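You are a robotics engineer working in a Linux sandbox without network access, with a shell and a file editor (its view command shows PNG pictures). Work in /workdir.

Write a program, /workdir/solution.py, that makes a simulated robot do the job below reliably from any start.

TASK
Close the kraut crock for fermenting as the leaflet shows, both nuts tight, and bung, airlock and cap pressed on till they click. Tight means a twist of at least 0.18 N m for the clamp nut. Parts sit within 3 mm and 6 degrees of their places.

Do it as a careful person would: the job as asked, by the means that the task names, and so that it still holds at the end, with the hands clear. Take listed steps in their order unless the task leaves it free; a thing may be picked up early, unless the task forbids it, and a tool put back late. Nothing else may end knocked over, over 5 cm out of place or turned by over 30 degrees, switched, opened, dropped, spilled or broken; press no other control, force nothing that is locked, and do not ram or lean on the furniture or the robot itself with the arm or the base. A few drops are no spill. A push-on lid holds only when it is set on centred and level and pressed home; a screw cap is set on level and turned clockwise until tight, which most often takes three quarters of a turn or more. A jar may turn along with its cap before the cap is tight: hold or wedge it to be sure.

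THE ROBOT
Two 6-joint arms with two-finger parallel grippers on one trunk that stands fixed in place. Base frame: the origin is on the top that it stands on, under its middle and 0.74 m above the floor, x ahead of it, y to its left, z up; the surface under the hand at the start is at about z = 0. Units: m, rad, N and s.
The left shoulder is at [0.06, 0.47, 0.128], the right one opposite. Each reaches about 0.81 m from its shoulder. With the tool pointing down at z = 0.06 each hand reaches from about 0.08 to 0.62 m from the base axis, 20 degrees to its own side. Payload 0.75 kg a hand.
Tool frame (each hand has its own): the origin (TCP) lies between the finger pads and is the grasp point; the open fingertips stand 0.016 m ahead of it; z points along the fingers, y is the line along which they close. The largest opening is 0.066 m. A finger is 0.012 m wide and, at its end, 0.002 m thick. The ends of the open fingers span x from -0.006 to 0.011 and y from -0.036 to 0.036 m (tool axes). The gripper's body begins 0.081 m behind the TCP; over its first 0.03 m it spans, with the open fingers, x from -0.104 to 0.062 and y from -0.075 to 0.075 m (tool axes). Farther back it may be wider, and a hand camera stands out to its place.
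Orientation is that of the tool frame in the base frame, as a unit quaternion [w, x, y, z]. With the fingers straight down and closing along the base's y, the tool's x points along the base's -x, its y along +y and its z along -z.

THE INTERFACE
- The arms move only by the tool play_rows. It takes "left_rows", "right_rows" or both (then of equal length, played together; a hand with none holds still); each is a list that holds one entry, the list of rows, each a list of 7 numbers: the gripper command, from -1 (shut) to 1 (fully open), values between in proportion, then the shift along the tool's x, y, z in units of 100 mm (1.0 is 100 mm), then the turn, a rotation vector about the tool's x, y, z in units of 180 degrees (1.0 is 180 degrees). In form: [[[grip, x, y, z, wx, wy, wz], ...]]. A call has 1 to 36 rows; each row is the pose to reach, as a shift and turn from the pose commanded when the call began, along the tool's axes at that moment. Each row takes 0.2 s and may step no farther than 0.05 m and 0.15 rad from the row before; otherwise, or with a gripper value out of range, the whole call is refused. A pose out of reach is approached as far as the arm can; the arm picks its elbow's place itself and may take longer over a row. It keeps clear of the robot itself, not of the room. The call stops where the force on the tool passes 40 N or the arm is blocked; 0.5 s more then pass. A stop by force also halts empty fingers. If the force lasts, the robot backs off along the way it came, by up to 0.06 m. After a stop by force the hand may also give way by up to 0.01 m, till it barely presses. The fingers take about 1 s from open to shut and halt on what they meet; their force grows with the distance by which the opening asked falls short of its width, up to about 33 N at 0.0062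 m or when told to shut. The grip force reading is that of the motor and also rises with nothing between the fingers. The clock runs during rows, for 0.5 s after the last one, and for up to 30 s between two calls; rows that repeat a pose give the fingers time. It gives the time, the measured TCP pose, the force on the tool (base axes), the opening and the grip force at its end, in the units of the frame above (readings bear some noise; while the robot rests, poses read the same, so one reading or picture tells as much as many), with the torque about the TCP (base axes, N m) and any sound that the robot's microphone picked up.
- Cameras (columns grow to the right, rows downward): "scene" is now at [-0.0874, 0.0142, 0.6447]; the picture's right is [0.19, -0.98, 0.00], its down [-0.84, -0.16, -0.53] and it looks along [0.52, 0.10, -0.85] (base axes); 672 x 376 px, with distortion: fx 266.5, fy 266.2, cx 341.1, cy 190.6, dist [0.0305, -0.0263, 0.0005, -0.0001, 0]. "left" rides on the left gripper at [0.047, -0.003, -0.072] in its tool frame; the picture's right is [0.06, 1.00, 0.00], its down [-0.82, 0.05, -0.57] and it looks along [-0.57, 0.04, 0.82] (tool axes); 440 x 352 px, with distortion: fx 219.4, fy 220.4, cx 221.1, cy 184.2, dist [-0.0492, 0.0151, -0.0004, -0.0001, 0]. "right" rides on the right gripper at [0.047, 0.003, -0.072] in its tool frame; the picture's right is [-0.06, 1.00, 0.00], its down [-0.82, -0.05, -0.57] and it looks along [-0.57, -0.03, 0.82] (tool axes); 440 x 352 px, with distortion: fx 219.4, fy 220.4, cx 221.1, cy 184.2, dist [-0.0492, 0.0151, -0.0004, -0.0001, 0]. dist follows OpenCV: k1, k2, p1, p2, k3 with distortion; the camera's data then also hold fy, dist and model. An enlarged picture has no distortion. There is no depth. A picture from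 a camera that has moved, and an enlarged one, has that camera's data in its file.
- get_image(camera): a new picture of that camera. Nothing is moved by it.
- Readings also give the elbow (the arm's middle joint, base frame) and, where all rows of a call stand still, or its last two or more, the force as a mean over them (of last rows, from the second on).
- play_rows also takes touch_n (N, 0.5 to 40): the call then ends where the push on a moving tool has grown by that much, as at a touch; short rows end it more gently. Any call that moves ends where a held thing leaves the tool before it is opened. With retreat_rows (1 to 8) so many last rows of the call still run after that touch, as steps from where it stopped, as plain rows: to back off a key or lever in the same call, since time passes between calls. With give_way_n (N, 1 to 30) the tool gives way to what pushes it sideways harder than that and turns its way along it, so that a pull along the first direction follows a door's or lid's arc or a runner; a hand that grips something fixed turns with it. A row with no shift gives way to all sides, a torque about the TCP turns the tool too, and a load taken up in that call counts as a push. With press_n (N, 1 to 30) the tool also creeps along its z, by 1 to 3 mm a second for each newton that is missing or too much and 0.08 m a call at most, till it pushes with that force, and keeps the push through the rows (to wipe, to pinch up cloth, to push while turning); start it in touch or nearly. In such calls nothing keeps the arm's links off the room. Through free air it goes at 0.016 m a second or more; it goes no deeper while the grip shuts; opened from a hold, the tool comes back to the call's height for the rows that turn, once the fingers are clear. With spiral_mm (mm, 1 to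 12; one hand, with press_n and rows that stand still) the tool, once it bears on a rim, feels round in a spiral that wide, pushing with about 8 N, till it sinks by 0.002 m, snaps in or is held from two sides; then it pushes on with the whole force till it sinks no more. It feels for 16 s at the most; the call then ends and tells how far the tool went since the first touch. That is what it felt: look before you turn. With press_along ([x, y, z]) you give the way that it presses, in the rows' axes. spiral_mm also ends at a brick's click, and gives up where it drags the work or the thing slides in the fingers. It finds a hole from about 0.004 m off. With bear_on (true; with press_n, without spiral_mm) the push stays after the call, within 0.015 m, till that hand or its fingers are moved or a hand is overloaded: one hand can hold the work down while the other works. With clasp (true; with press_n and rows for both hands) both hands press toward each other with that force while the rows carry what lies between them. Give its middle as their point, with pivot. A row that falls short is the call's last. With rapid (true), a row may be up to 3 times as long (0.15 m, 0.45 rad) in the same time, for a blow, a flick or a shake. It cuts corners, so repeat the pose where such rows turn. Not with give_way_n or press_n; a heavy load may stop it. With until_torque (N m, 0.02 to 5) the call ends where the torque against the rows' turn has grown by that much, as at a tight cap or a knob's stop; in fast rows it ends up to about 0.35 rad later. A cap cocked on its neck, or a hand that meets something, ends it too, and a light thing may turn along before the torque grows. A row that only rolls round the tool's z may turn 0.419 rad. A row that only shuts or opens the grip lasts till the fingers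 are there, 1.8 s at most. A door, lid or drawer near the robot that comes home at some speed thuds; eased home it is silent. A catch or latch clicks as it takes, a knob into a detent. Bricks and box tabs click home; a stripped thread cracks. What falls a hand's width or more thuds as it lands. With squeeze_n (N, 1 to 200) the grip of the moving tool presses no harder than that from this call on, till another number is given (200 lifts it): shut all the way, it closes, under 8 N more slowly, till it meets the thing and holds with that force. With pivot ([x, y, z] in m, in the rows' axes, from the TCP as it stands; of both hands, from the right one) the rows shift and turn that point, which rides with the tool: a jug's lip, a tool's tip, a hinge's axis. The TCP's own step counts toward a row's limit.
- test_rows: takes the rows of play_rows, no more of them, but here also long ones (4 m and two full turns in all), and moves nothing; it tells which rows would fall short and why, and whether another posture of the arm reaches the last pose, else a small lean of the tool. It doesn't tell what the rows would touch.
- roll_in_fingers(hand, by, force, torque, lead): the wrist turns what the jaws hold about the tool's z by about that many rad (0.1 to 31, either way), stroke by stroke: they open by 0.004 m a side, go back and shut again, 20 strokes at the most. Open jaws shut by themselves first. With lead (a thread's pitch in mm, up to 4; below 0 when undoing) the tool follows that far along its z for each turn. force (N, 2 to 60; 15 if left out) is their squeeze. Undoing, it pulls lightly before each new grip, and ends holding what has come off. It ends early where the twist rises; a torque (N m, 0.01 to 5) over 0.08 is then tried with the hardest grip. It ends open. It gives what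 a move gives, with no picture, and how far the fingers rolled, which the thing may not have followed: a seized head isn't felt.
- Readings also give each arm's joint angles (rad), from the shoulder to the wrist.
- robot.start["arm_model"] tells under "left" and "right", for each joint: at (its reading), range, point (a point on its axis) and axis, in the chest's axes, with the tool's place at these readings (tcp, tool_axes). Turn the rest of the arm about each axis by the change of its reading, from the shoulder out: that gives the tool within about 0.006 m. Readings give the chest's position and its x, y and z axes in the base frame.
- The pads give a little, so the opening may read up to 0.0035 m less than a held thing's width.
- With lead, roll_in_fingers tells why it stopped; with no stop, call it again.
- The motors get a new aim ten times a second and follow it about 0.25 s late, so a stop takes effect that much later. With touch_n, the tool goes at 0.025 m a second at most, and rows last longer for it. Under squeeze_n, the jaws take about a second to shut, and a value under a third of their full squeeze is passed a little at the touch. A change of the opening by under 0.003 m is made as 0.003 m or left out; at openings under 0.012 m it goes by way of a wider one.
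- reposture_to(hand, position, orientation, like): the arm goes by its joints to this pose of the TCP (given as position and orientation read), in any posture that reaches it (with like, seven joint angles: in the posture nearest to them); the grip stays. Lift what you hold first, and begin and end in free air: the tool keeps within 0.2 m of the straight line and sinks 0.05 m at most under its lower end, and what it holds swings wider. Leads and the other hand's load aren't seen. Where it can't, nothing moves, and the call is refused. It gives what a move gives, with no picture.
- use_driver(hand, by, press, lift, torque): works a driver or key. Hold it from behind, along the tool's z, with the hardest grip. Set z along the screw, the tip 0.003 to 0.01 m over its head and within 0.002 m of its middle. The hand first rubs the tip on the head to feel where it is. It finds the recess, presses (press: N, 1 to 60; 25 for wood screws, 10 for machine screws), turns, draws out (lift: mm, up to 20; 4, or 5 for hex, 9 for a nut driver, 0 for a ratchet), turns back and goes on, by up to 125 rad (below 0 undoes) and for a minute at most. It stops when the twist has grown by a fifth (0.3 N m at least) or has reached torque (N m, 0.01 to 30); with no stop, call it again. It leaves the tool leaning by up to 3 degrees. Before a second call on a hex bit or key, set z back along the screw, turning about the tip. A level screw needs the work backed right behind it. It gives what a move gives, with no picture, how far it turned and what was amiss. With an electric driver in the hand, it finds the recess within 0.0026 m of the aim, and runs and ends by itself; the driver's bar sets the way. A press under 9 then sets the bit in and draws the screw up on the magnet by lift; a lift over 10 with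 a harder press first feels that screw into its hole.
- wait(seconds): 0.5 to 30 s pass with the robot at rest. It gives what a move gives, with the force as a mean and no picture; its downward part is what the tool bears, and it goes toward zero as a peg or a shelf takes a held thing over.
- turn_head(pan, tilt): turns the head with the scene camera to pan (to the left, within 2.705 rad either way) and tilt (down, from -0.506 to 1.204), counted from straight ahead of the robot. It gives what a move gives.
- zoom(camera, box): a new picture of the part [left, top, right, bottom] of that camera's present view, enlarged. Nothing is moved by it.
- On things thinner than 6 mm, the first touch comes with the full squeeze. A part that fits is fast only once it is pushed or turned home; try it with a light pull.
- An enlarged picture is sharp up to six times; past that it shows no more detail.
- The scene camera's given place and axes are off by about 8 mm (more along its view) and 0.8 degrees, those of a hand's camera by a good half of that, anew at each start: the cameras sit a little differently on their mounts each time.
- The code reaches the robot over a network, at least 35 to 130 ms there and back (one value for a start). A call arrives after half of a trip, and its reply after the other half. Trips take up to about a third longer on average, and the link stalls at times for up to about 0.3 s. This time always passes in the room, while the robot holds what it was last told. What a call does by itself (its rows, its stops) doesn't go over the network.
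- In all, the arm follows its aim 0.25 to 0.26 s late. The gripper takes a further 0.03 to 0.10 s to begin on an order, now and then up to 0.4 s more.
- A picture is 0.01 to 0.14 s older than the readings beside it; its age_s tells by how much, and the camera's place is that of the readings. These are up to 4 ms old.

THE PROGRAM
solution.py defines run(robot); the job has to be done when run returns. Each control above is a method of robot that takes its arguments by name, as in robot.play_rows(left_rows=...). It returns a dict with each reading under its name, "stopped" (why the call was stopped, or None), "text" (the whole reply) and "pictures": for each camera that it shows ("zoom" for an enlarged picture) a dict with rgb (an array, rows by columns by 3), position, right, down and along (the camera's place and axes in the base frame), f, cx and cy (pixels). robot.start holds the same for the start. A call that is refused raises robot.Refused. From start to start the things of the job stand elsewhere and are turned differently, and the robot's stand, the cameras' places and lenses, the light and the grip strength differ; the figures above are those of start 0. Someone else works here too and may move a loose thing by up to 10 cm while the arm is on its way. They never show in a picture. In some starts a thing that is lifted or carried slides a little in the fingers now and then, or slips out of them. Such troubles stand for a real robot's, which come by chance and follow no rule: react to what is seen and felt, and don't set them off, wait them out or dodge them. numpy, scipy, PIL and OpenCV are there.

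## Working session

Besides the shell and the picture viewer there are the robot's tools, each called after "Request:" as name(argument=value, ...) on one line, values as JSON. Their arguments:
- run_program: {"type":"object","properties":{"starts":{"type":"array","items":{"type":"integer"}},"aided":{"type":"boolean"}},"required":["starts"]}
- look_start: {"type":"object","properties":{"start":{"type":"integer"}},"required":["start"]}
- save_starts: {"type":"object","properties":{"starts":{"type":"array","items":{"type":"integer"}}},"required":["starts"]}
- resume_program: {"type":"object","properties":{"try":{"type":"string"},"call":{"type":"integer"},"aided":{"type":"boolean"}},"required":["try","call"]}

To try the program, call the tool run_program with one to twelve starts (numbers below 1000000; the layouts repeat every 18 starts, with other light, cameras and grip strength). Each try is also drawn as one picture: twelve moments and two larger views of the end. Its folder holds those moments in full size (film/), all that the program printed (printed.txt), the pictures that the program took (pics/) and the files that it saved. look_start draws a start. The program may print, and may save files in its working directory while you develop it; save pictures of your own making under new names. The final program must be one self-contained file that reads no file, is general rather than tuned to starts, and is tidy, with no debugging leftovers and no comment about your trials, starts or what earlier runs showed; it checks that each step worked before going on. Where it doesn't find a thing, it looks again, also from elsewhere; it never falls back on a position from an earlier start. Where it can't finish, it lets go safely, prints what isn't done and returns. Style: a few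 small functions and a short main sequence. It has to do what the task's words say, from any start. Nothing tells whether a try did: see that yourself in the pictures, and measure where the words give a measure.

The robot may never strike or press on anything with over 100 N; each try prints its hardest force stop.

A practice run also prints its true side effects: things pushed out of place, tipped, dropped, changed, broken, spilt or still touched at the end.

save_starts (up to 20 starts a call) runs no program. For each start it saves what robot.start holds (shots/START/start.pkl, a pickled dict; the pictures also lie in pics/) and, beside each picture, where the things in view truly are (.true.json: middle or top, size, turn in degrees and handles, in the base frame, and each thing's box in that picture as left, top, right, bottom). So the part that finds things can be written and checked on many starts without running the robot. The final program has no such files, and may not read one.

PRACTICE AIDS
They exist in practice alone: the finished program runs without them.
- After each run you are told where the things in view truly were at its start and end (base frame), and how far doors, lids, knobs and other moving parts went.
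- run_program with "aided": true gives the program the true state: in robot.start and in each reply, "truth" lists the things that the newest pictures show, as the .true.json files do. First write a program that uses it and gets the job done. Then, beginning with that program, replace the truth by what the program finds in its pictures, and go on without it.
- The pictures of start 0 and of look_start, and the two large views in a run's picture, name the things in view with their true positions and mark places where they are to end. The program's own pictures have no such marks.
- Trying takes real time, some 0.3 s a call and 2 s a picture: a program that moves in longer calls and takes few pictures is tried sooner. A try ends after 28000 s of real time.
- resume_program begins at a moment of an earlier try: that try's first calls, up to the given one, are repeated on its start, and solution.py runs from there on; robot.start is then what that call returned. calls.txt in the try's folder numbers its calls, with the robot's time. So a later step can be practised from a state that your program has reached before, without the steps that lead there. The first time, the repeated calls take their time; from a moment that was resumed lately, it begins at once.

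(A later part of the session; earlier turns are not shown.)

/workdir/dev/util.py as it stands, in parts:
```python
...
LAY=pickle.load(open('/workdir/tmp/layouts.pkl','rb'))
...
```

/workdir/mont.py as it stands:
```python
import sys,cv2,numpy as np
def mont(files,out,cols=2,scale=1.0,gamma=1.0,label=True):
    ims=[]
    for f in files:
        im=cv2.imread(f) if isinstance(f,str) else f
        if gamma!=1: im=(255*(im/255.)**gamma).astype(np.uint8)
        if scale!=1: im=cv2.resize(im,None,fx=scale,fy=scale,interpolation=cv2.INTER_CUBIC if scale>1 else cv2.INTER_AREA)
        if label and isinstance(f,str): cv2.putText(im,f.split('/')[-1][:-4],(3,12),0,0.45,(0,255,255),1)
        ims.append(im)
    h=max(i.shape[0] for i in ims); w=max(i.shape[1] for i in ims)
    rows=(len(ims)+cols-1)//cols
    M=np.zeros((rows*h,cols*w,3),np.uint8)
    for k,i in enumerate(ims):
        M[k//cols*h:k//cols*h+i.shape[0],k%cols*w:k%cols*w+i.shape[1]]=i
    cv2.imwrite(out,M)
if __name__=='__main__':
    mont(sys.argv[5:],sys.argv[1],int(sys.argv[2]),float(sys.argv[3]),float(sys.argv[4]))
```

```bash
cd /workdir && cat src/c_vision.py src/d_parts.py
```

```text
# ---------------------------------------------------------------- fitting shapes to pictures

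def camera_pose(shot):
    axes = Rotation.from_matrix(np.array([shot['right'], shot['down'], shot['along']]).T)
    return frame(shot['position'], axes.as_rotvec())


class Picture:
    def __init__(self, shot, pose):
        self.pose, self.rgb = pose, shot['rgb']
        self.f, self.centre = shot['f'], np.array([shot['cx'], shot['cy']])
        self.size = np.array(self.rgb.shape[1::-1])
        lab = cv2.cvtColor(self.rgb.astype(np.float32) / 255, cv2.COLOR_RGB2Lab)
        self.lab = cv2.GaussianBlur(lab, (0, 0), 0.6) * np.float32([1, 1.5, 1.5])
        self.screen, self.tints = np.full(self.rgb.shape[:2], 9, np.float32), None

    def pixels(self, pose, points):
        seen = apply(inv(self.pose) @ pose, points)
        return self.centre + self.f * seen[..., :2] / np.maximum(seen[..., 2:], 0.005), seen[..., 2]

    def on_level(self, pixels, height):
        rays = np.concatenate([(pixels - self.centre) / self.f, np.ones_like(pixels[..., :1])], -1) @ self.pose[:3, :3].T
        return self.pose[:3, 3] + rays * (height - self.pose[2, 3]) / np.minimum(rays[..., 2:], -0.01)

    def depths(self, bodies):
        """Depth map of (shape, pose) pairs."""
        depth, outlines, ranges = np.full_like(self.screen, 9), [np.zeros((0, 4, 2))], [[]]
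        for shape, pose in bodies:
            eye = (inv(pose) @ self.pose)[:3, 3]
            uv, z = self.pixels(pose, shape.quads[(shape.normals * (eye - shape.quads[:, 0])).sum(1) > 0])
            shown = (z.min(1) > 0.005) & (uv.max(1) > 0).all(1) & (uv.min(1) < self.size).all(1)
            outlines.append(uv[shown])
            ranges.append(z[shown].mean(1))
        outlines, ranges = np.rint(np.vstack(outlines) * 8).astype(np.int32), np.concatenate(ranges)
        for i in np.argsort(-ranges):
            cv2.fillConvexPoly(depth, outlines[i], ranges[i], 8, 3)
        return depth

    def hide_behind(self, bodies, margin=4):
        self.screen = np.minimum(self.screen, cv2.erode(self.depths(bodies), np.ones((2 * margin + 1,) * 2)))

    def visible(self, shape, pose, depth):
        """Indices of the shape's edges that should show."""
        front = (shape.sides * ((inv(pose) @ self.pose)[:3, 3] - shape.points)[:, None]).sum(2) > 0
        uv, z = self.pixels(pose, shape.points)
        edge = (front[:, 0] != front[:, 1]) | (shape.sharp & front.all(1))
        i = np.flatnonzero(edge & (z > 0.01) & (uv > 4).all(1) & (uv < self.size - 5).all(1))
        u, v = np.rint(uv[i]).astype(int).T
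        return i[z[i] < np.minimum(cv2.dilate(depth, np.ones((3, 3))), self.screen)[v, u] + 0.004]

    def edges(self, shape, pose, i):
        """Middles, directions and weights (by length) of edges in the picture."""
        uv = self.pixels(pose, shape.points[i])[0]
        along = (self.pixels(pose, shape.points[i] + shape.along[i] / 10)[0] - uv) * 10
        return uv, unit(along), np.minimum(norm(along) / 5, 2)

    def match(self, shape, pose, i, reach):
        """For each edge: the best step in the picture within reach pixels, its normal, weight and strength."""
        uv, along, length = self.edges(shape, pose, i)
        if not len(i):
            return uv, along, length, length
        across, offsets = along[:, ::-1] * (1, -1), np.arange(-2 * reach - 3, 2 * reach + 4) / 2
        profile = sum(sample(self.lab, (uv + k * along)[:, None] + offsets[:, None] * across[:, None])
                      for k in (-1.5, 0, 1.5)) / 3
        steps = norm(profile[:, 2:] - profile[:, :-2])
        a, b, c, offsets = steps[:, :-2], steps[:, 1:-1], steps[:, 2:], offsets[2:-2]
        peaks = b * (b > a) * (b >= c)
        best = np.arange(len(i)), np.argmax(peaks * np.exp(-(offsets / reach) ** 2), 1)
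        offset = offsets[best[1]] + np.clip((a - c) / np.minimum(a - 2 * b + c, -1e-6), -1, 1)[best] / 4
        return uv + offset[:, None] * across, across, length, peaks[best] ** 2 / (peaks[best] ** 2 + 25)


def sample(image, uv):
    return cv2.remap(image, uv.astype(np.float32), None, cv2.INTER_LINEAR, borderMode=cv2.BORDER_REPLICATE)


@dataclass
class Fit:
    x: np.ndarray
    covariance: np.ndarray
    matched: np.ndarray
    expected: np.ndarray

    def quality(self, bodies=slice(None)):
        """Share of the visible edges that were found."""
        return self.matched[bodies].sum() / max(self.expected[bodies].sum(), 10)


def fit(pictures, scene, sigma, reaches=(8, 5, 3, 2, 2), start=None):
    """Finds the x (prior: 0 +- sigma) for which scene(x), one list of (shape, pose) a picture, fits best."""
    x = np.zeros(len(sigma)) if start is None else start
    for reach in reaches:
        found = []
        for picture, bodies in zip(pictures, scene(x)):
            depth = picture.depths(bodies)
            for shape, pose in bodies:
                i = picture.visible(shape, pose, depth)
                found.append((picture, i, *picture.match(shape, pose, i, reach)))

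        def misfit(y):
            return np.concatenate([((picture.pixels(pose, shape.points[i])[0] - uv) * across).sum(1)
                                   for (shape, pose), (picture, i, uv, across, *_)
                                   in zip(itertools.chain(*scene(y)), found)])

        length, strength = (np.concatenate([f[k] for f in found]) for k in (4, 5))
        before = misfit(x)
        slopes = np.stack([(misfit(x + step / 1000) - before) * 1000 for step in np.diag(sigma)], 1)
        after = before
        for scale in np.maximum(0.35, reach / 3 * 0.75 ** np.arange(8)):
            weight = length * strength / (1 + (after / scale) ** 2) ** 2 / (1 + scale ** 2)
            covariance = inv(slopes.T @ (weight[:, None] * slopes) + np.eye(len(x)))
            step = -covariance @ (slopes.T @ (weight * before) + x / sigma)
            after = before + slopes @ step
        x = x + step * sigma
    body = np.repeat(np.arange(len(found)), [len(f[1]) for f in found])
    matched, expected = (np.bincount(body, length * hit, len(found)) for hit in ((abs(after) < 1) & (strength > 0.2), 1))
    return Fit(x, covariance * np.outer(sigma, sigma), matched, expected)


def search(picture, scenes, reach):
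    """Slides each list of (shape, pose) up to reach pixels across the picture; gives the best one's index and shift."""
    step = max(1.0, reach / 14)
    lab = cv2.GaussianBlur(picture.lab, (0, 0), step * 0.7)
    gx, gy = (cv2.Sobel(lab, -1, *d) * step for d in ((1, 0), (0, 1)))
    steps = np.array([norm(gx * np.sin(a) - gy * np.cos(a)) for a in np.arange(12) * np.pi / 12])
    steps = (steps - np.roll(steps, 6, 0)) / (steps + 30) * (picture.screen > 0.12)
    steps = np.pad(steps, [(0, 0)] + [(int(reach) + 2,) * 2] * 2)
    offsets = np.arange(-reach, reach + 0.1, step)
    shifts, scores = np.stack(np.meshgrid(offsets, offsets), -1).reshape(-1, 1, 2), []
    for bodies in scenes:
        depth = picture.depths(bodies)
        edges = [picture.edges(shape, pose, picture.visible(shape, pose, depth)) for shape, pose in bodies]
        uv, along, length = (np.concatenate(column) for column in zip(*edges))
        some = slice(None, None, len(uv) // 400 + 1)
        u, v = np.rint(uv[some] + shifts + int(reach) + 2).astype(int).transpose(2, 0, 1)
        bins = np.rint(np.arctan2(along[some, 1], along[some, 0]) * 12 / np.pi).astype(int) % 12
        scores.append(steps[bins, v, u] @ length[some] / (length[some].sum() + 10))
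    best, shift = np.unravel_index(np.argmax(scores), np.shape(scores))
    return best, shifts[shift, 0]


def measure(picture, shape, pose, sigma, reaches=(8, 5, 3, 2, 2)):
    """Fits one shape, moving and turning it along the base's axes."""
    middle = apply(pose, shape.middle)
    result = fit([picture], lambda x: [[(shape, nudge_about(middle, x) @ pose)]], sigma, reaches)
    return nudge_about(middle, result.x) @ pose, result


def search_and_measure(picture, shape, poses, reach, sigma):
    """Measures a shape that lies about as one of the poses, up to reach metres aside."""
    distance = picture.pixels(poses[0], shape.middle)[1]
    best, shift = search(picture, [[(shape, pose)] for pose in poses], reach * picture.f / distance)
    middle = apply(poses[best], shape.middle)
    moved = picture.on_level(picture.pixels(poses[best], shape.middle)[0] + shift, middle[2])
    return measure(picture, shape, frame(moved - middle) @ poses[best], sigma, (10, 8, 5, 3, 2, 2))


class Camera:
    """Subclasses give lens (a whole picture), viewpoint and shoot(box)."""

    def whole(self):
        return self.shoot([0, 0, *self.lens.size.tolist()])

    def close_up(self, point, radius):
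        x, y, z = apply(inv(self.viewpoint), point)
        z, size = max(z, 0.01), self.lens.size
        height = np.clip(2.4 * self.lens.f * max(radius, 0.04) / z + 8, size[1] / 6, size[1])
        half = size * height / size[1] / 2
        centre = np.clip(self.lens.centre + self.lens.f * np.array([x, y]) / z, half, size - half)
        return self.shoot(np.r_[centre - half, centre + half].round(1).tolist())


class Head(Camera):
    def __init__(self, robot):
        self.robot, self.correction = robot, np.eye(4)
        robot.turn_head(pan=0.0, tilt=1.0)
        shot = robot.get_image(camera='scene')['pictures']['scene']
        self.lens = Picture(shot, camera_pose(shot))

    @property
    def viewpoint(self):
        return self.correction @ self.lens.pose

    def shoot(self, box):
        shot = self.robot.zoom(camera='scene', box=box)['pictures']['zoom']
        return Picture(shot, self.correction @ camera_pose(shot))

    def overview(self):
        return [self.shoot((np.tile(self.lens.size, 2) * (x, y, x + 0.54, y + 0.54)).round().tolist())
                for x in (0.0, 0.46) for y in (0.08, 0.46)]


# ---------------------------------------------------------------- the parts and where they are

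# Colour against the table's: log red/green, log blue/green, log brightness; then the tolerance of each.
COLOURS = {
    'crock': (0.47, -0.47, -0.80, 0.20, 0.22, 0.35), 'holder': (0.44, -0.55, -0.50, 0.12, 0.15, 0.35),
    'lid': (0.35, -0.52, -0.05, 0.12, 0.16, 0.35), 'grid': (0.13, -0.12, 0.45, 0.09, 0.09, 0.32),
    'stone': (0.14, -0.14, -0.10, 0.09, 0.09, 0.50), 'seal': (0.95, -0.45, -0.55, 0.40, 0.22, 0.60),
    'nut': (-0.42, 0.42, -0.45, 0.27, 0.25, 0.60), 'bung': (0.13, -0.07, -0.95, 0.16, 0.16, 0.50),
    'cup': (0.05, -0.075, 0.27, 0.05, 0.05, 0.25), 'bell': (1.30, -0.15, -0.65, 0.40, 0.20, 0.55),
    'cap': (0.33, -1.50, -0.25, 0.22, 0.60, 0.50),
}
TABLE = (0, 0, -0.2, 0.07, 0.07, 0.45)
CELL = 0.003
AREA = np.dstack(np.meshgrid(np.arange(-0.1, 0.7, CELL), np.arange(-0.58, 0.7, CELL), indexing='ij'))
LYING = {'cup': 16.5, 'bell': 10.75, 'nut': 13.95, 'bung': 13.3}


@dataclass(eq=False)
class Part:
    kind: str
    pose: np.ndarray = None
    in_hand: np.ndarray = None
    fitted: bool = False

    @property
    def shape(self):
        return SHAPES[self.kind]

    @property
    def body(self):
        return self.shape, self.pose

    @property
    def middle(self):
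        return apply(self.pose, self.shape.middle)

    def rests(self, position, step=5):
        """The ways in which it can lie on the table with its middle over a position, in groups."""
        middle = self.shape.middle
        turns = spin('z', np.arange(0, 180 if self.kind in ('crock', 'lid') else 360, step) * DEG)
        ways = [(np.eye(4)[None] if self.kind not in ('crock', 'holder', 'lid', 'stone') else turns, middle[2])]
        if self.kind in LYING:
            ways.append((turns[::2] @ spin('y', np.pi / 2), LYING[self.kind] * MM))
        return [frame((*position[:2], height)) @ turned @ frame(-middle) for turned, height in ways]


def tints(picture):
    """Each pixel's colour against that of the table round it, as in COLOURS."""
    r, g, b = np.log(cv2.GaussianBlur(picture.rgb.astype(np.float32), (0, 0), 0.8) + 10).transpose(2, 0, 1)
    colour = np.dstack([r - g, b - g, (r + g + b) / 3])
    ground = picture.on_level(np.dstack(np.meshgrid(*map(np.arange, picture.size))), 0)
    bare = (norm((ground[..., :2] - (0.25, 0.05)) / (0.35, 0.55)) < 1) & (picture.screen > 8)
    if not bare.any():
        return colour * np.nan
    usual = np.median(colour[bare], 0)
    table = (abs(colour - usual) < (0.06, 0.06, 0.4)).all(2).astype(np.float32)[..., None]
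    near = cv2.blur(np.dstack([(colour - usual) * table, table]), (91, 91))
    return colour - usual - near[..., :3] / (near[..., 3:] + 0.02)


def from_above(pictures, colour, height):
    """Map over AREA of where the pictures show a colour, and of where they see at all."""
    points = np.dstack([AREA, AREA[..., 0] * 0 + height])
    alike, seen = np.zeros((2, *AREA.shape[:2]), np.float32)
    for picture in pictures:
        if picture.tints is None:
            picture.tints = tints(picture)
        uv = picture.pixels(np.eye(4), points)[0]
        shown = (sample(picture.screen, uv) > 8) & ((uv > 0) & (uv < picture.size)).all(2)
        alike += shown * sample((abs(picture.tints - colour[:3]) < colour[3:]).all(2).astype(np.float32), uv)
        seen += shown
    return alike / np.maximum(seen, 1), seen > 0


def sightings(part, pictures):
    """Places where a patch of the part's colour and size lies on the table, the likeliest first."""
    shape = part.shape
    alike, seen = from_above(pictures, COLOURS[part.kind], shape.middle[2])
    other = np.maximum(alike, seen - from_above(pictures, TABLE, shape.middle[2])[0])
    span = int(shape.radius * 1.5 / CELL) + 5
    r = np.hypot(*np.mgrid[-span:span + 1, -span:span + 1]) * CELL / (shape.radius + CELL)
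    ring = (r > 1.15) & (r <= r[0, span])
    score = np.minimum(cv2.filter2D(alike, -1, (r < 1) * (1 - 0.3 * r * r)) * CELL ** 2 / shape.area, 1.2)
    score *= np.maximum(0, 1 - 1.3 * cv2.filter2D(other, -1, ring / ring.sum())) ** 2
    for _ in range(3):
        if score.max() < 0.12:
            return
        distance = norm(AREA - AREA[np.unravel_index(score.argmax(), score.shape)])
        score[distance < max(shape.radius, 0.03)] = 0
        yield np.r_[np.average(AREA[distance < shape.radius], 0, alike[distance < shape.radius] + 1e-6), shape.middle[2]]


class Bench:
    """All that is known about the things on the table."""

    def __init__(self, head, arms):
        self.head, self.arms = head, arms
        kinds = 'leaflet crock holder lid grid seal stone stone cap bell nut nut bung cup'
        self.parts = [Part(kind) for kind in kinds.split()]
        self.crock = self.named('crock')[0]
        self.fixtures = [(POST, np.eye(4))] + [(ARM_BASE, frame(arm.shoulder * (1, 1, 0))) for arm in arms]

    def named(self, *kinds):
        return [part for kind in kinds for part in self.parts if part.kind == kind]

    def known(self, but=()):
        return [part for part in self.parts if part.pose is not None and part not in but]

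    def bodies(self, but=()):
        return self.fixtures + [part.body for part in self.known(but)]

    def find_leaflet(self):
        """The leaflet stands somewhere at the back, facing the robot."""
        picture, leaflet = self.head.whole(), self.named('leaflet')[0]
        poses = [frame((x, y, 0), (0, 0, yaw * DEG)) for x in (0.58, 0.65, 0.72) for y in (-0.15, 0, 0.15)
                 for yaw in range(-102, -77, 4)]
        pose, result = search_and_measure(picture, leaflet.shape, poses, 0.1, spread([30, 30, 8], [1, 1, 5]))
        if result.quality() > 0.4:
            leaflet.pose = pose

    def identify(self, part, camera, position, doubt):
        """Looks closely at a position, and takes the part's pose from there if its outline fits."""
        picture = camera.close_up(position, part.shape.radius + 0.015)
        if camera in self.arms:
            camera.masked(picture)
        picture.hide_behind(self.bodies([part]), 2)
        sigma = spread([10, 10, doubt], [doubt / 8, doubt / 8, 6])
        reach = 0.012 + part.shape.radius / 4
        tried = [search_and_measure(picture, part.shape, poses, reach, sigma) for poses in part.rests(position)]
        pose, result = max(tried, key=lambda t: t[1].quality())
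        if result.quality() > 0.42:
            part.pose = pose
        return result.quality() > 0.42

    def spot(self, camera, parts, doubt=2.0, pictures=None):
        """Looks for those of the parts that have no pose; doubt is that of the table's height in mm."""
        missing = [part for part in parts if part.pose is None and part.kind in COLOURS]
        if missing:
            pictures = pictures or camera.overview()
            for picture in pictures:
                picture.hide_behind(self.bodies())
        for part in missing:
            if any(self.identify(part, camera, position, doubt) for position in sightings(part, pictures)):
                for picture in pictures:
                    picture.hide_behind([part.body])

    def level(self):
        """Corrects the head camera's height and tilt so that the things stand on z = 0."""
        parts = self.known(self.named('leaflet'))
        rows = np.array([np.r_[1, part.middle[:2], part.pose[2, 3]] * part.shape.radius / 0.06 / MM
                         for part in parts if tilt(part.pose) < 0.5]).reshape(-1, 4)
        rows = np.vstack([rows, np.eye(3, 4) / (0.012, 0.014, 0.014, 1)])
        height, along_x, along_y = least_squares(lambda p: rows @ np.r_[p, -1], np.zeros(3), loss='soft_l1').x
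        correction = frame((0, 0, -height), (-along_y, along_x, 0))
        self.head.correction = correction @ self.head.correction
        for part in self.known():
            part.pose = correction @ part.pose
            self.stand(part)

    def stand(self, part, camera=None):
        """Sets a measured part level on the table, sliding it along the line of sight."""
        pose, eye = part.pose, (camera or self.head).viewpoint[:3, 3]
        rest = min(np.vstack(part.rests(part.middle, 90)), key=lambda r: abs(tilt(r) - tilt(pose)))
        height = apply(rest, part.shape.middle)[2]
        middle = eye + (part.middle - eye) * (height - eye[2]) / (part.middle[2] - eye[2])
        ahead = pose[:3, 2 if 0.5 < tilt(rest) < 2.6 else 0]
        part.pose = (frame(middle, (0, 0, np.arctan2(ahead[1], ahead[0]))) @ spin('y', tilt(rest))
                     @ frame(-part.shape.middle))
```

```bash
cd /workdir && cat src/e_arm.py src/z_main.py
```

```text
# ---------------------------------------------------------------- the arms

STICTION = np.array([2.5, 18, 6, 4, 6, 4]) / 1000
DITHER = np.array([5, 0, 12, 8, 12, 8]) / 1000
WIDEST = 0.066


def pointing(position, yaw=0.0, lean=0.0, toward=None):
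    """Tool pose that points down, leaning so that the fingers point toward an azimuth."""
    toward = yaw if toward is None else toward
    return frame(position) @ spin('z', toward) @ spin('y', -lean) @ spin('z', yaw - toward) @ spin('y', np.pi)


class Arm(Camera):
    """Joint angles q are those read by the motors; poses are true ones, as far as calibrated."""

    def __init__(self, robot, side):
        self.robot, self.side, self.sign = robot, side, 1 if side == 'left' else -1
        model = robot.start['arm_model'][side]
        shoulder, elbow, wrist, tcp = np.array([*(model['point'][j] for j in (1, 3, 5)), model['tcp']])
        self.shoulder = shoulder + robot.start['chest position']
        self.upper, self.fore, self.hand = norm(elbow - shoulder), norm(wrist - elbow), norm(tcp - wrist)
        self.crook = np.arccos((elbow - shoulder)[2] / self.upper) - model['at'][1]
        self.low, self.high = np.array([[-1.32, -1.7, 0.5, -2.2, 0.3, -2.92], [1.32, 1.17, 2.95, 2.2, 2.12, 2.92]])
        self.errors, self.mount_error, self.sightings = np.zeros(18), np.zeros(6), []
        self.read(robot.start)
        self.lens = Picture(robot.start['pictures'][side], None)
        self.mount = inv(self.forward(self.q)) @ camera_pose(robot.start['pictures'][side])
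        self.aim, self.grip, self.load = self.q, 1.0, None

    def forearm(self, q):
        return (frame(self.shoulder) @ spin('z', q[..., 0]) @ spin('y', q[..., 1] + self.crook) @ up(self.upper)
                @ spin('y', q[..., 2] - self.crook))

    def forward(self, q):
        return (self.forearm(q) @ up(self.fore) @ spin('z', q[..., 3]) @ spin('y', q[..., 4]) @ spin('z', q[..., 5])
                @ up(self.hand))

    def inverse(self, pose):
        x, y, z = np.moveaxis(pose[..., :3, 3] - self.hand * pose[..., :3, 2] - self.shoulder, -1, 0)
        cosine = (x * x + y * y + z * z - self.upper ** 2 - self.fore ** 2) / (2 * self.upper * self.fore)
        swing, bend = np.arctan2(y, x), np.arccos(np.clip(cosine, -1, 1))
        lift = np.arctan2(np.hypot(x, y), z) - np.arctan2(self.fore * np.sin(bend), self.upper + self.fore * np.cos(bend))
        r = spin('y', -lift - bend) @ spin('z', -swing) @ pose
        return np.stack([swing, lift - self.crook, bend + self.crook, np.arctan2(r[..., 1, 2], r[..., 0, 2]),
                         tilt(r), np.arctan2(r[..., 2, 1], -r[..., 2, 0])], -1)

    def tool_at(self, q, errors=None):
        errors = self.errors if errors is None else errors
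        return nudge(errors[6:12]) @ self.forward(q + errors[:6])

    def camera_at(self, q, errors=None):
        errors = self.errors if errors is None else errors
        return self.tool_at(q, errors) @ nudge_about(self.mount[:3, 3], errors[12:]) @ self.mount

    def joints_for(self, pose):
        return self.inverse(inv(nudge(self.errors[6:12])) @ pose) - self.errors[:6]

    def slack(self, q):
        """How far the joints are inside their useful range."""
        return np.minimum(q - self.low, self.high - q).min(-1)

    @property
    def tool(self):
        return self.tool_at(self.q)

    def read(self, reply):
        w, x, y, z = reply[self.side + '_orientation']
        self.q = self.inverse(frame(reply[self.side + '_position'], Rotation.from_quat([x, y, z, w]).as_rotvec()))
        self.opening, self.reply = reply[self.side + '_grip_width'], reply

    def rows(self, path, start):
        steps = twist(inv(self.forward(start)) @ self.forward(np.array(path))) * np.repeat([10, 1 / np.pi], 3)
        return {self.side + '_rows': [[[self.grip, *step] for step in steps.tolist()]]}

    def play(self, path, **options):
        """Plays joint aims as rows. Tells whether they all ran."""
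        for first in range(0, len(path), 20):
            piece = path[first:first + 20]
            self.read(self.robot.play_rows(**self.rows(piece, self.aim), **options))
            self.aim = self.q if self.reply['stopped'] else piece[-1]
            if self.reply['stopped']:
                return False
        return True

    def between(self, waypoints, pace=1.0):
        """Joint aims through the waypoints, close enough to be rows."""
        path = []
        for a, b in zip(waypoints, waypoints[1:]):
            poses = self.forward(np.linspace(a, b, 9))
            steps = twist(inv(poses[:-1]) @ poses[1:])
            count = 8 * max(norm(steps[:, :3]).max() / 0.04, norm(steps[:, 3:]).max() / 0.13) / pace
            path += list(np.linspace(a, b, int(count) + 2)[1:])
        return path

    def can_follow(self, waypoints):
        """Asks the robot whether this way keeps clear of its own body."""
        path = self.between(waypoints)
        path = path[::-1][::len(path) // 30 + 1][::-1]
        return 'fall short' not in self.robot.test_rows(**self.rows(path, self.aim))['text']

    def pulling(self, q):
        """The aim that draws the joints from where they are to q, against their friction."""
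        return q + STICTION * np.tanh((q - self.q) / 0.003)

    def line(self, goal, step=0.01, **options):
        """Takes the tool straight to a pose."""
        start = self.tool
        way = twist(inv(start) @ goal)
        count = int(max(norm(way[:3]) / step, norm(way[3:]) / 0.08)) + 1
        path = self.pulling(self.joints_for(start @ nudge(np.outer(np.arange(1, count + 1) / count, way))))
        return self.play([*path, path[-1]], **options)

    def shoulder_still(self, goal):
        """Joints that reach the goal's position with the shoulder, the stickiest joint, left where it is."""
        q = self.joints_for(goal)
        slopes = twist(inv(goal) @ self.tool_at(q + np.eye(6) * 1e-4)).T * 1e4 / spread(0.2, 0.6)[:, None]
        lag = self.q[1] - q[1]
        return q + np.insert(np.linalg.lstsq(np.delete(slopes, 1, 1), -slopes[:, 1] * lag, None)[0], 1, lag)

    def settle(self, goal, within=0.5, point=(0, 0, 0)):
        """Brings a point of the tool within some mm of its goal, shaking the joints free of their friction."""
        for _ in range(3):
            if abs(self.joints_for(goal)[1] - self.q[1]) > 0.009:
                self.line(goal)
        bias = np.zeros(3)
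        for attempt in range(5):
            error = apply(goal, np.array(point)) - apply(self.tool, np.array(point))
            if norm(error) < within * MM and norm(twist(inv(goal) @ self.tool)[3:]) < 0.03:
                return
            bias += error * (0.6 if attempt else 0)
            q = self.shoulder_still(goal)
            q = self.shoulder_still(frame(bias + apply(goal, np.array(point)) - apply(self.tool_at(q), np.array(point))) @ goal)
            self.play([q + DITHER * (-0.82) ** k for k in range(13)] + [q, q])

    def open(self, width):
        self.grip = float(np.clip(2 * width / WIDEST - 1, -1, 1))
        self.play([self.aim])

    def close(self, force):
        self.grip = -1.0
        self.play([self.aim], squeeze_n=force)

    @property
    def viewpoint(self):
        return self.camera_at(self.q)

    def shoot(self, box):
        shot = self.robot.zoom(camera=self.side, box=box)['pictures']['zoom']
        self.q = self.inverse(camera_pose(shot) @ inv(self.mount))
        return Picture(shot, self.viewpoint)

    def masked(self, picture):
        picture.hide_behind(fingers(FINGERS, self.tool, self.opening))
        return picture

    def overview(self):
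        return [self.masked(self.whole())]

    def calibrate_mount(self):
        """Finds how the camera sits, from the fingers' outlines at two openings."""
        views = []
        for self.grip in (0.0, 1.0):
            self.play([self.aim])
            views.append((self.whole(), self.tool, self.opening))
        result = fit([view[0] for view in views],
                     lambda x: [fingers(FINGER_TIPS, tool @ inv(nudge_about(self.mount[:3, 3], x)), opening)
                                for _, tool, opening in views], spread(4, 0.4), (14, 10, 6, 4, 2, 2))
        self.errors[12:] = self.mount_error = result.x

    def calibrate_joints(self, picture, landmarks):
        """Adds where the landmarks show the camera to be, and solves for the joints' offsets anew."""
        def seen_from(x):
            return [(shape, picture.pose @ inv(picture.pose @ nudge(x)) @ pose) for shape, pose in landmarks]

        rolls = np.outer(np.arange(-8, 9, 2) * DEG, np.eye(6)[5])
        best, (du, dv) = search(picture, [seen_from(x) for x in rolls], 42 if len(self.sightings) < 3 else 14)
        start = rolls[best] + np.array([0, 0, 0, dv, -du, 0]) * 0.85 / picture.f
        result = fit([picture], lambda x: [seen_from(x)], spread(15, 4), (12, 10, 8, 5, 3, 2, 2), start)
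        if result.quality() < 0.5 or result.matched.sum() < 60:
            return
        weights = np.linalg.cholesky(inv(9 * result.covariance + np.diag(spread(0.7, 0.2) ** 2))).T
        self.sightings.append((self.q, inv(picture.pose @ nudge(result.x)), weights))
        qs, measured, weights = map(np.array, zip(*self.sightings))
        prior, sigma = np.r_[np.zeros(12), self.mount_error], np.r_[[2 * DEG] * 6, spread([10, 10, 2], [0.3, 0.3, 1]), spread(1, 0.3)]

        def misfit(errors):
            seen = weights @ twist(measured @ self.camera_at(qs, errors))[..., None]
            return np.r_[seen.ravel(), (errors - prior) / sigma]

        self.errors = least_squares(misfit, self.errors, x_scale=sigma, loss='soft_l1', f_scale=2).x


# ---------------------------------------------------------------- the job

# Tool positions (y toward the arm's side) with yaw, lean and the lean's azimuth, from the arm's own azimuth.
LOOKOUTS = [((0.28, 0.28, 0.25), 0.0, 0.1, 0.0), ((0.22, 0.12, 0.25), -1.0, 0.15, -0.8),
            ((0.38, 0.12, 0.25), 1.1, 0.3, 0.3), ((0.47, 0.03, 0.27), 0.0, 0.65, 0.0),
            ((0.30, 0.10, 0.24), 2.4, 0.45, 1.2), ((0.36, 0.16, 0.22), -2.3, 0.45, -1.3)]


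def lookouts(arm):
    for position, yaw, lean, toward in LOOKOUTS:
        position = np.multiply(position, (1, arm.sign, 1))
        azimuth = np.arctan2(*(position - arm.shoulder)[1::-1])
        yield arm.joints_for(pointing(position, azimuth - arm.sign * yaw, lean, azimuth - arm.sign * toward))


def parking(arm):
    return arm.inverse(pointing(arm.shoulder + (0.24, 0, 0.12)))


def get_ready(robot):
    arms = [Arm(robot, side) for side in ('left', 'right')]
    for arm in arms:
        arm.play(arm.between([arm.aim, parking(arm)]))
        arm.calibrate_mount()
    bench = Bench(Head(robot), arms)
    bench.find_leaflet()
    bench.spot(bench.head, bench.parts, doubt=10)
    bench.level()
    for arm in arms:
        for q in lookouts(arm):
            arm.play(arm.between([arm.aim, q]) + [q])
            arm.calibrate_joints(arm.overview()[0], [part.body for part in bench.known(bench.named('leaflet'))])
            if len(arm.sightings) > 2:
                bench.spot(arm, bench.parts)
        arm.play(arm.between([arm.aim, parking(arm)]))
    return bench
```

```bash
cd /workdir && cat src/f_plan.py dev/util.py dev/x_find.py build.py
```

```text
# ---------------------------------------------------------------- planning

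@dataclass
class Handle:
    """Where a part is gripped (mm, its own frame), how wide it is there, and how far the fingers open."""
    point: tuple
    width: float
    opening: float
    force: float = 30


HANDLES = {
    'grid': Handle((0, 0, 26), 14, 28), 'stone': Handle((0, 28, 25.5), 14.4, 26),
    'seal': Handle((0, 62.4, 11), 8.6, 22), 'lid': Handle((0, 0, 22.5), 43.6, 60),
    'nut': Handle((0, 0, 11), 27.9, 42), 'bung': Handle((0, 0, 22.5), 30, 44),
    'cup': Handle((0, 0, 48), 33, 48), 'bell': Handle((0, 0, 30), 21.5, 34), 'cap': Handle((0, 0, 11), 39.7, 54),
}
PAD = np.array([0.001, 0, 0.008])
ROUND = spin('z', np.arange(0, 360, 10) * DEG)
HOVER = 0.045
STEEPEST = 51 * DEG


def grasps(kind):
    """Tool poses in the part's frame."""
    turns = {'stone': ROUND, 'lid': ROUND, 'seal': ROUND[::18]}.get(kind, ROUND[:1])
    leans = np.arange(-140, 141, 5 if kind == 'cup' else 10) if kind in LYING else np.arange(-50, 51, 10)
    tools = turns[:, None] @ spin('y', np.pi - leans * DEG) @ frame(-PAD)
    return frame(np.array(HANDLES[kind].point) * MM) @ tools.reshape(-1, 4, 4)


def twins(kind, pose):
    """The poses in which the part looks the same."""
    return pose @ {'stone': ROUND[:1], 'lid': ROUND[::18]}.get(kind, ROUND)


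def cloud(*skins):
    return np.vstack([skin.reshape(-1, 3) for skin in skins]) * MM


TIP_CLOUD = cloud(loft(oblong(-12, 16, 1, 18, -22), oblong(-2, 8.5, 0, 2, 16), 6))
KNUCKLE_CLOUD = cloud(loft(oblong(-24, 30, 2, 27, -68), oblong(-18, 23, 2, 25, -36), 14))
BODY_CLOUD = cloud(block(-30, 30, 75, -110, -70, 16), block(36, 62, 16, -110, -63, 12),
                   block(-115, -30, 28, -135, -82, 16), block(-40, 40, 40, -240, -110, 22))


class Terrain:
    """Height maps of the things on the table, swollen by a few margins."""
    CORNER, STEP, MARGINS = np.array([-0.3, -0.9]), 0.002, (0.002, 0.008, 0.018)

    def __init__(self, bodies):
        quads = np.vstack([apply(pose, shape.quads[shape.normals @ pose[2, :3] > 0.01]) for shape, pose in bodies])
        heights, tops = np.zeros((620, 900), np.float32), quads[..., 2].max(1)
        outlines = self.cells(quads)[..., ::-1].astype(np.int32)
        for i in np.argsort(tops):
            cv2.fillConvexPoly(heights, np.ascontiguousarray(outlines[i]), tops[i])
        heights[:, :self.cells(np.array([0, SIDE_WALL]))[1]] = 1
        self.maps = [cv2.dilate(heights + (heights > 0) * np.float32(margin),
                                cv2.getStructuringElement(cv2.MORPH_ELLIPSE, (2 * round(margin / self.STEP) + 1,) * 2))
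                     for margin in self.MARGINS]

    def cells(self, points):
        return np.rint((points[..., :2] - self.CORNER) / self.STEP).astype(int).clip(0, (619, 899))

    def crowding(self, poses, points, costs, sag=0.0):
        """For each pose, the cost of the tightest margin that one of the points breaks."""
        moved = points @ poses[:, :3, :3].transpose(0, 2, 1) + poses[:, None, :3, 3]
        i, j = self.cells(moved).transpose(2, 0, 1)
        return np.max([(moved[..., 2] - sag < heights[i, j]).any(1) * cost for heights, cost in zip(self.maps, costs)], 0)

    def cost(self, arm, q, opening, load=None):
        """How closely postures come to things; 100 or more is a collision."""
        tools = arm.tool_at(q)
        tips, knuckles = (np.vstack([(points + (0, opening / 2, 0)) * (1, side, 1) for side in (1, -1)])
                          for points in (TIP_CLOUD, KNUCKLE_CLOUD))
        cost = self.crowding(tools, tips, (100, 0.3, 0.05))
        cost += self.crowding(tools, np.vstack([knuckles, BODY_CLOUD]), (1000, 100, 0.4), 0.008)
        cost += self.crowding(arm.forearm(q), cloud(block(-30, 30, 30, 60, 300, 30)), (1000, 100, 0.4), 0.01)
        return cost if load is None else cost + self.crowding(tools, load, (100, 1, 0.2), 0.005)


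SIDE_WALL = -0.575


def reach_costs(arm, tools, terrain, opening, hover):
    """The cost of working at each tool pose, coming from hover above it; infinite where it can't be done."""
    cost, lean = np.full(tools.shape[:-2], np.inf), np.pi - tilt(tools)
    usable = (lean < STEEPEST) & (abs(tools[..., 2, 1]) < 0.08)
    if usable.any():
        q, above = (arm.joints_for(up(height) @ tools[usable]) for height in (0.002, hover))
        slack = np.minimum(arm.slack(q), arm.slack(above))
        costs = np.where(slack > 0, 3 * lean[usable] ** 2 + 3 * np.maximum(0.15 - slack, 0) + 0.03 * abs(q[:, 5]), np.inf)
        costs[slack > 0] += terrain.cost(arm, q[slack > 0], opening) if (slack > 0).any() else 0
        cost[usable] = np.where(costs < 100, costs, np.inf)
    return cost


@dataclass
class Target:
    """The poses that a part may be let go at, and from how high above it comes down."""
    poses: np.ndarray
    hover: float = HOVER
    fuss: float = 1.0


@dataclass
class Move:
    cost: float
    arm: Arm
    grasp: np.ndarray
    target: Target


class Planner:
    """Chooses the arm and grasp that take a part to its target, by way of the table if need be."""

    def __init__(self, bench, part):
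        self.arms, self.part, self.terrain = bench.arms, part, Terrain(bench.bodies([part]))
        self.grasps, self.opening = grasps(part.kind), HANDLES[part.kind].opening * MM

    def costs(self, target):
        """Indexed by arm, pose and grasp."""
        tools = target.poses[:, None] @ self.grasps
        return target.fuss * np.array([reach_costs(arm, tools, self.terrain, self.opening, target.hover) for arm in self.arms])

    def free_spots(self):
        """Targets on the table with room round them, those nearest to both arms first."""
        spots = np.array([(x, y) for x in np.arange(0.17, 0.47, 0.03) for y in np.arange(-0.3, 0.31, 0.03)])
        for spot in spots[np.argsort(norm((spots - (0.28, 0)) * (1, 1.3)))]:
            poses = np.vstack(self.part.rests(spot, 15 if self.part.kind in LYING else 45))
            if self.part.kind == 'cup' or tilt(self.part.pose) > 2:
                poses = poses[abs(tilt(poses) - np.pi / 2) < 0.1]
            else:
                poses = poses[tilt(poses) < 0.1]
            flat = apply(np.eye(4), self.part.shape.cloud)
            for pose in poses[self.terrain.crowding(up(0.001) @ poses, flat, (1, 1, 1)) == 0]:
                yield Target(twins(self.part.kind, pose))

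    def first_move(self, target):
        here = twins(self.part.kind, self.part.pose)
        picking, ending = self.costs(Target(here)), self.costs(target).min(1)

        def move(placing, target, later=0.0):
            total = picking + placing[:, None]
            arm, twin, grasp = np.unravel_index(total.argmin(), total.shape)
            return Move(total.min() + later, self.arms[arm], inv(self.part.pose) @ here[twin] @ self.grasps[grasp], target)

        if not np.isfinite(picking).any() or not np.isfinite(ending).any():
            raise Trouble(f'no way to grip the {self.part.kind} where it is or where it goes')
        best, least = move(ending, target), picking.min() + ending.min() + 1.5
        for count, spot in enumerate(self.free_spots()):
            if best.cost < least + 0.3 + count * 0.02:
                break
            resting = self.costs(spot).min(1)
            best = min(best, move(resting, spot, min((resting + ending).min(), 30) + 1.5), key=lambda m: m.cost)
        if not np.isfinite(best.cost):
            raise Trouble(f'no way to move the {self.part.kind}')
        return best


def raised(arm, q, height, shift):
    """A posture above q, drawn in toward the shoulder as far as that takes."""
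    tool = arm.tool_at(q)
    tool = frame((*shift, max(0, height - tool[2, 3]))) @ tool
    wrist = apply(tool, np.array([0, 0, -arm.hand])) - arm.shoulder
    excess = max(0, norm(wrist[:2]) - np.sqrt(max(0.59 ** 2 - wrist[2] ** 2, 0.01)))
    return arm.joints_for(frame(-excess * unit(wrist * (1, 1, 0))) @ tool).clip(arm.low, arm.high)


def travel(bench, arm, goal):
    """Takes the arm to a posture by the clearest of many ways over the things."""
    held = arm.load
    terrain = Terrain(bench.bodies([held]))
    load = apply(held.in_hand, held.shape.cloud[::len(held.shape.cloud) // 250 + 1]) if held else None
    random, ways = np.random.default_rng(0), [[arm.q, goal]]
    for height, scatter in itertools.product(np.arange(0.1, 0.37, 0.03), (0, 0.03, 0.06)):
        ways.append([arm.q, *[raised(arm, q, height, random.normal(size=2) * scatter) for q in (arm.q, goal)], goal])

    def cost(way):
        path = np.array(arm.between(way, 0.4))
        return terrain.cost(arm, path, arm.opening, load).sum() + len(path) * 0.01

    for way in sorted(ways, key=cost)[:6]:
        if cost(way) < 100 and arm.can_follow(way):
            path = arm.between(way, 0.7 if held else 1.0)
            last = goal + STICTION * np.tanh((goal - way[-2]) / 0.003)
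            if not arm.play(path + [last, last]):
                raise Trouble('the arm was stopped on its way: ' + str(arm.reply['stopped']))
            return
    raise Trouble('no clear way for the arm')


import sys,glob,pickle,time; sys.path[:0]=['/workdir','/workdir/dev']
from lib import *
from mont import mont
np.set_printoptions(suppress=True,linewidth=200)
def true_pose(t):
    n=t['name'].split()[-1]; c=t['centre']; T=frame([c[0],c[1],0],[0,0,np.radians(t['yaw'])])
    if n=='stone': T=T@frame([0,-.0295,0])
    if n=='cup': T=T@frame([0,0,.0163],[0,np.pi/2,0])@frame([0,0,-.0295])
    return n,T
def overlay(pic,bodies,scale=1,gamma=.7):
    im=cv2.resize((255*(pic.rgb[...,::-1]/255.)**gamma).astype(np.uint8),None,fx=scale,fy=scale,interpolation=cv2.INTER_CUBIC)
    D=pic.depths(bodies)
    for sh,T in bodies:
        for u,v in (pic.pixels(T,sh.points[pic.visible(sh,T,D)])[0]+.5)*scale-.5: cv2.circle(im,(int(round(u*8)),int(round(v*8))),5,(0,255,0),-1,cv2.LINE_AA,3)
    return im
def data(): return {int(f.split('start')[1].split('/')[0]):pickle.load(open(f,'rb')) for f in sorted(glob.glob('/workdir/runs/012_*/data.pkl'))}
def repic(d):
    p=Picture(dict(rgb=d['rgb'],f=d['f'],cx=d['centre'][0],cy=d['centre'][1]),d['pose']); p.screen=d['screen'].astype(np.float32); return p
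LAY=pickle.load(open('/workdir/tmp/layouts.pkl','rb'))
class Fake: start=pickle.load(open('/workdir/shots/0/start.pkl','rb'))
import pickle,time
LOG=[]
def wrap(cls,name,after):
    f=getattr(cls,name)
    def g(*a,**k):
        t=time.process_time(); r=f(*a,**k); after(r,time.process_time()-t,*a,**k); return r
    setattr(cls,name,g)
_sm=search_and_measure
def search_and_measure(picture,shape,poses,reach,sigma):
    r=_sm(picture,shape,poses,reach,sigma); LOG.append(('id',[k for k,v in SHAPES.items() if v is shape][0],picture,r[0],r[1].quality())); return r
wrap(Arm,'calibrate_joints',lambda r,t,a,p,l:LOG.append(('cal',a.side,p,a.viewpoint,len(a.sightings),a.errors.copy())))
def run(robot):
    t=time.process_time(); b=get_ready(robot)
    for l in LOG: l[2].lab=l[2].tints=None; l[2].screen=l[2].screen.astype(np.float16)
    pickle.dump(dict(log=[(*l[:2],l[2].__dict__,*l[3:]) for l in LOG],parts=[(p.kind,p.pose) for p in b.parts],arms=[(a.errors,a.mount_error,a.sightings,a.mount) for a in b.arms]),open('log.pkl','wb'))
    print('cpu',round(time.process_time()-t),'missing',[p.kind for p in b.parts if p.pose is None],[len(a.sightings) for a in b.arms])
import sys,glob
src=''.join(open(f).read() for f in sorted(glob.glob('/workdir/src/[a-z]_*.py')))
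open('/workdir/dev/lib.py','w').write(src)
open('/workdir/solution.py','w').write(src+''.join('\n\n'+open(f).read() for f in sys.argv[1:]))
```

View /workdir/start0/pics/000_scene.png

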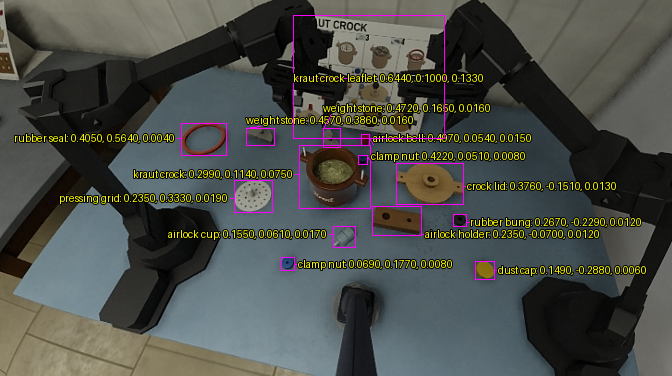

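```bash
cd /workdir && ls pics tmp runs | head -150; python3 - <<'E'
import sys; sys.path.insert(0,'dev')
from util import *
for k in (0,1):
    print(k); 
    for t in LAY[k]: print(t)
E
```

```text
pics:

runs:
002_start0
003_start0
004_start0
005_start0
006_start0
007_start0
008_start0
009_start0
010_start0
011_start0
012_start19
012_start21
012_start22
012_start23
012_start26
012_start29
012_start30
012_start31
012_start32
012_start34
013_start37
013_start49
013_start52

tmp:
C.pkl
a.png
b.png
hand.pkl
hand7.pkl
layouts.pkl
sceneitems.pkl
t1.py
t2.py
t3.py
t4.py
t5.py
t6.py
t7.py
t8.py
t9.py
u1.py
u2.py
u3.py
u4.py
u5.py
u6.py
u7.py
zoomfit.pkl
0
{'name': 'kraut crock', 'centre': [0.299, 0.114, 0.075], 'size': [0.188, 0.133, 0.149], 'yaw': -105.0, 'tilt': 0, 'foot_top_z': [0.0, 0.149], 'box': [7, -3, 251, 142]}
{'name': 'pressing grid', 'centre': [0.235, 0.333, 0.019], 'size': [0.102, 0.102, 0.038], 'yaw': 171.0, 'tilt': 0, 'foot_top_z': [0.0, 0.038], 'box': [301, -3, 386, 49]}
{'name': 'weight stone', 'centre': [0.457, 0.386, 0.016], 'size': [0.098, 0.041, 0.031], 'yaw': -103.0, 'tilt': 0, 'foot_top_z': [0.0, 0.031], 'box': [310, 144, 362, 166]}
{'name': 'weight stone', 'centre': [0.472, 0.165, 0.016], 'size': [0.098, 0.041, 0.031], 'yaw': 37.0, 'tilt': 0, 'foot_top_z': [0.0, 0.031], 'box': [178, 152, 222, 196]}
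{'name': 'rubber seal', 'centre': [0.405, 0.564, 0.004], 'size': [0.132, 0.132, 0.008], 'yaw': 166.0, 'tilt': 0, 'foot_top_z': [0.0, 0.008], 'box': [394, 91, 453, 167]}
{'name': 'crock lid', 'centre': [0.376, -0.151, 0.013], 'size': [0.188, 0.138, 0.026], 'yaw': -91.0, 'tilt': 0, 'foot_top_z': [0.0, 0.026], 'box': [-11, 70, 59, 161]}
{'name': 'airlock bell', 'centre': [0.497, 0.054, 0.015], 'size': [0.022, 0.022, 0.029], 'yaw': -60.0, 'tilt': 0, 'foot_top_z': [0.0, 0.029], 'box': [134, 175, 151, 196]}
{'name': 'clamp nut', 'centre': [0.069, 0.177, 0.008], 'size': [0.028, 0.028, 0.015], 'yaw': -13.0, 'tilt': 0, 'foot_top_z': [0.0, 0.015]}
{'name': 'clamp nut', 'centre': [0.422, 0.051, 0.008], 'size': [0.028, 0.028, 0.015], 'yaw': 4.0, 'tilt': 0, 'foot_top_z': [0.0, 0.015]}
{'name': 'rubber bung', 'centre': [0.267, -0.229, 0.012], 'size': [0.03, 0.03, 0.023], 'yaw': -174.0, 'tilt': 0, 'foot_top_z': [0.0, 0.023]}
{'name': 'airlock cup', 'centre': [0.155, 0.061, 0.017], 'size': [0.033, 0.033, 0.059], 'yaw': -36.0, 'tilt': 90, 'foot_top_z': [0.0, 0.033]}
{'name': 'dust cap', 'centre': [0.149, -0.288, 0.006], 'size': [0.04, 0.04, 0.011], 'yaw': -39.0, 'tilt': 0, 'foot_top_z': [0.0, 0.011]}
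{'name': 'airlock holder', 'centre': [0.235, -0.07, 0.012], 'size': [0.12, 0.05, 0.024], 'yaw': -90.0, 'tilt': 0, 'foot_top_z': [0.0, 0.024], 'box': [-11, -2, 53, 16]}
{'name': 'kraut crock leaflet', 'centre': [0.644, 0.1, 0.133], 'size': [0.42, 0.193, 0.265], 'yaw': -90.0, 'tilt': 0, 'foot_top_z': [0.0, 0.265], 'box': [48, 200, 309, 371]}
1
{'name': 'kraut crock', 'centre': [0.461, 0.095, 0.075], 'size': [0.188, 0.133, 0.149], 'yaw': 88.0, 'tilt': 0, 'foot_top_z': [0.0, 0.149], 'box': [111, 148, 198, 240]}
{'name': 'pressing grid', 'centre': [0.232, 0.26, 0.019], 'size': [0.102, 0.102, 0.038], 'yaw': 97.0, 'tilt': 0, 'foot_top_z': [0.0, 0.038], 'box': [215, 1, 286, 82]}
{'name': 'weight stone', 'centre': [0.35, 0.167, 0.016], 'size': [0.098, 0.041, 0.031], 'yaw': -88.0, 'tilt': 0, 'foot_top_z': [0.0, 0.031], 'box': [159, 109, 218, 135]}
{'name': 'weight stone', 'centre': [0.422, 0.331, 0.016], 'size': [0.098, 0.041, 0.031], 'yaw': 18.0, 'tilt': 0, 'foot_top_z': [0.0, 0.031], 'box': [262, 140, 288, 188]}
{'name': 'rubber seal', 'centre': [0.333, 0.573, 0.004], 'size': [0.132, 0.132, 0.008], 'yaw': -20.0, 'tilt': 0, 'foot_top_z': [0.0, 0.008], 'box': [380, 79, 453, 158]}
{'name': 'crock lid', 'centre': [0.472, -0.156, 0.013], 'size': [0.188, 0.138, 0.026], 'yaw': 90.0, 'tilt': 0, 'foot_top_z': [0.0, 0.026], 'box': [-11, 144, 54, 171]}
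{'name': 'airlock bell', 'centre': [0.345, -0.22, 0.015], 'size': [0.022, 0.022, 0.029], 'yaw': -108.0, 'tilt': 0, 'foot_top_z': [0.0, 0.029]}
{'name': 'clamp nut', 'centre': [0.568, 0.203, 0.008], 'size': [0.028, 0.028, 0.015], 'yaw': -91.0, 'tilt': 0, 'foot_top_z': [0.0, 0.015], 'box': [204, 212, 216, 224]}
{'name': 'clamp nut', 'centre': [0.153, 0.05, 0.008], 'size': [0.028, 0.028, 0.015], 'yaw': 45.0, 'tilt': 0, 'foot_top_z': [0.0, 0.015]}
{'name': 'rubber bung', 'centre': [0.245, 0.108, 0.012], 'size': [0.03, 0.03, 0.023], 'yaw': 124.0, 'tilt': 0, 'foot_top_z': [0.0, 0.023], 'box': [133, 39, 156, 64]}
{'name': 'airlock cup', 'centre': [0.308, -0.149, 0.017], 'size': [0.033, 0.033, 0.059], 'yaw': 40.0, 'tilt': 90, 'foot_top_z': [0.0, 0.033], 'box': [-11, 79, 22, 114]}
{'name': 'dust cap', 'centre': [0.187, -0.159, 0.006], 'size': [0.04, 0.04, 0.011], 'yaw': 2.0, 'tilt': 0, 'foot_top_z': [0.0, 0.011]}
{'name': 'airlock holder', 'centre': [0.285, -0.02, 0.012], 'size': [0.12, 0.05, 0.024], 'yaw': -90.0, 'tilt': 0, 'foot_top_z': [0.0, 0.024], 'box': [19, 58, 114, 99]}
```

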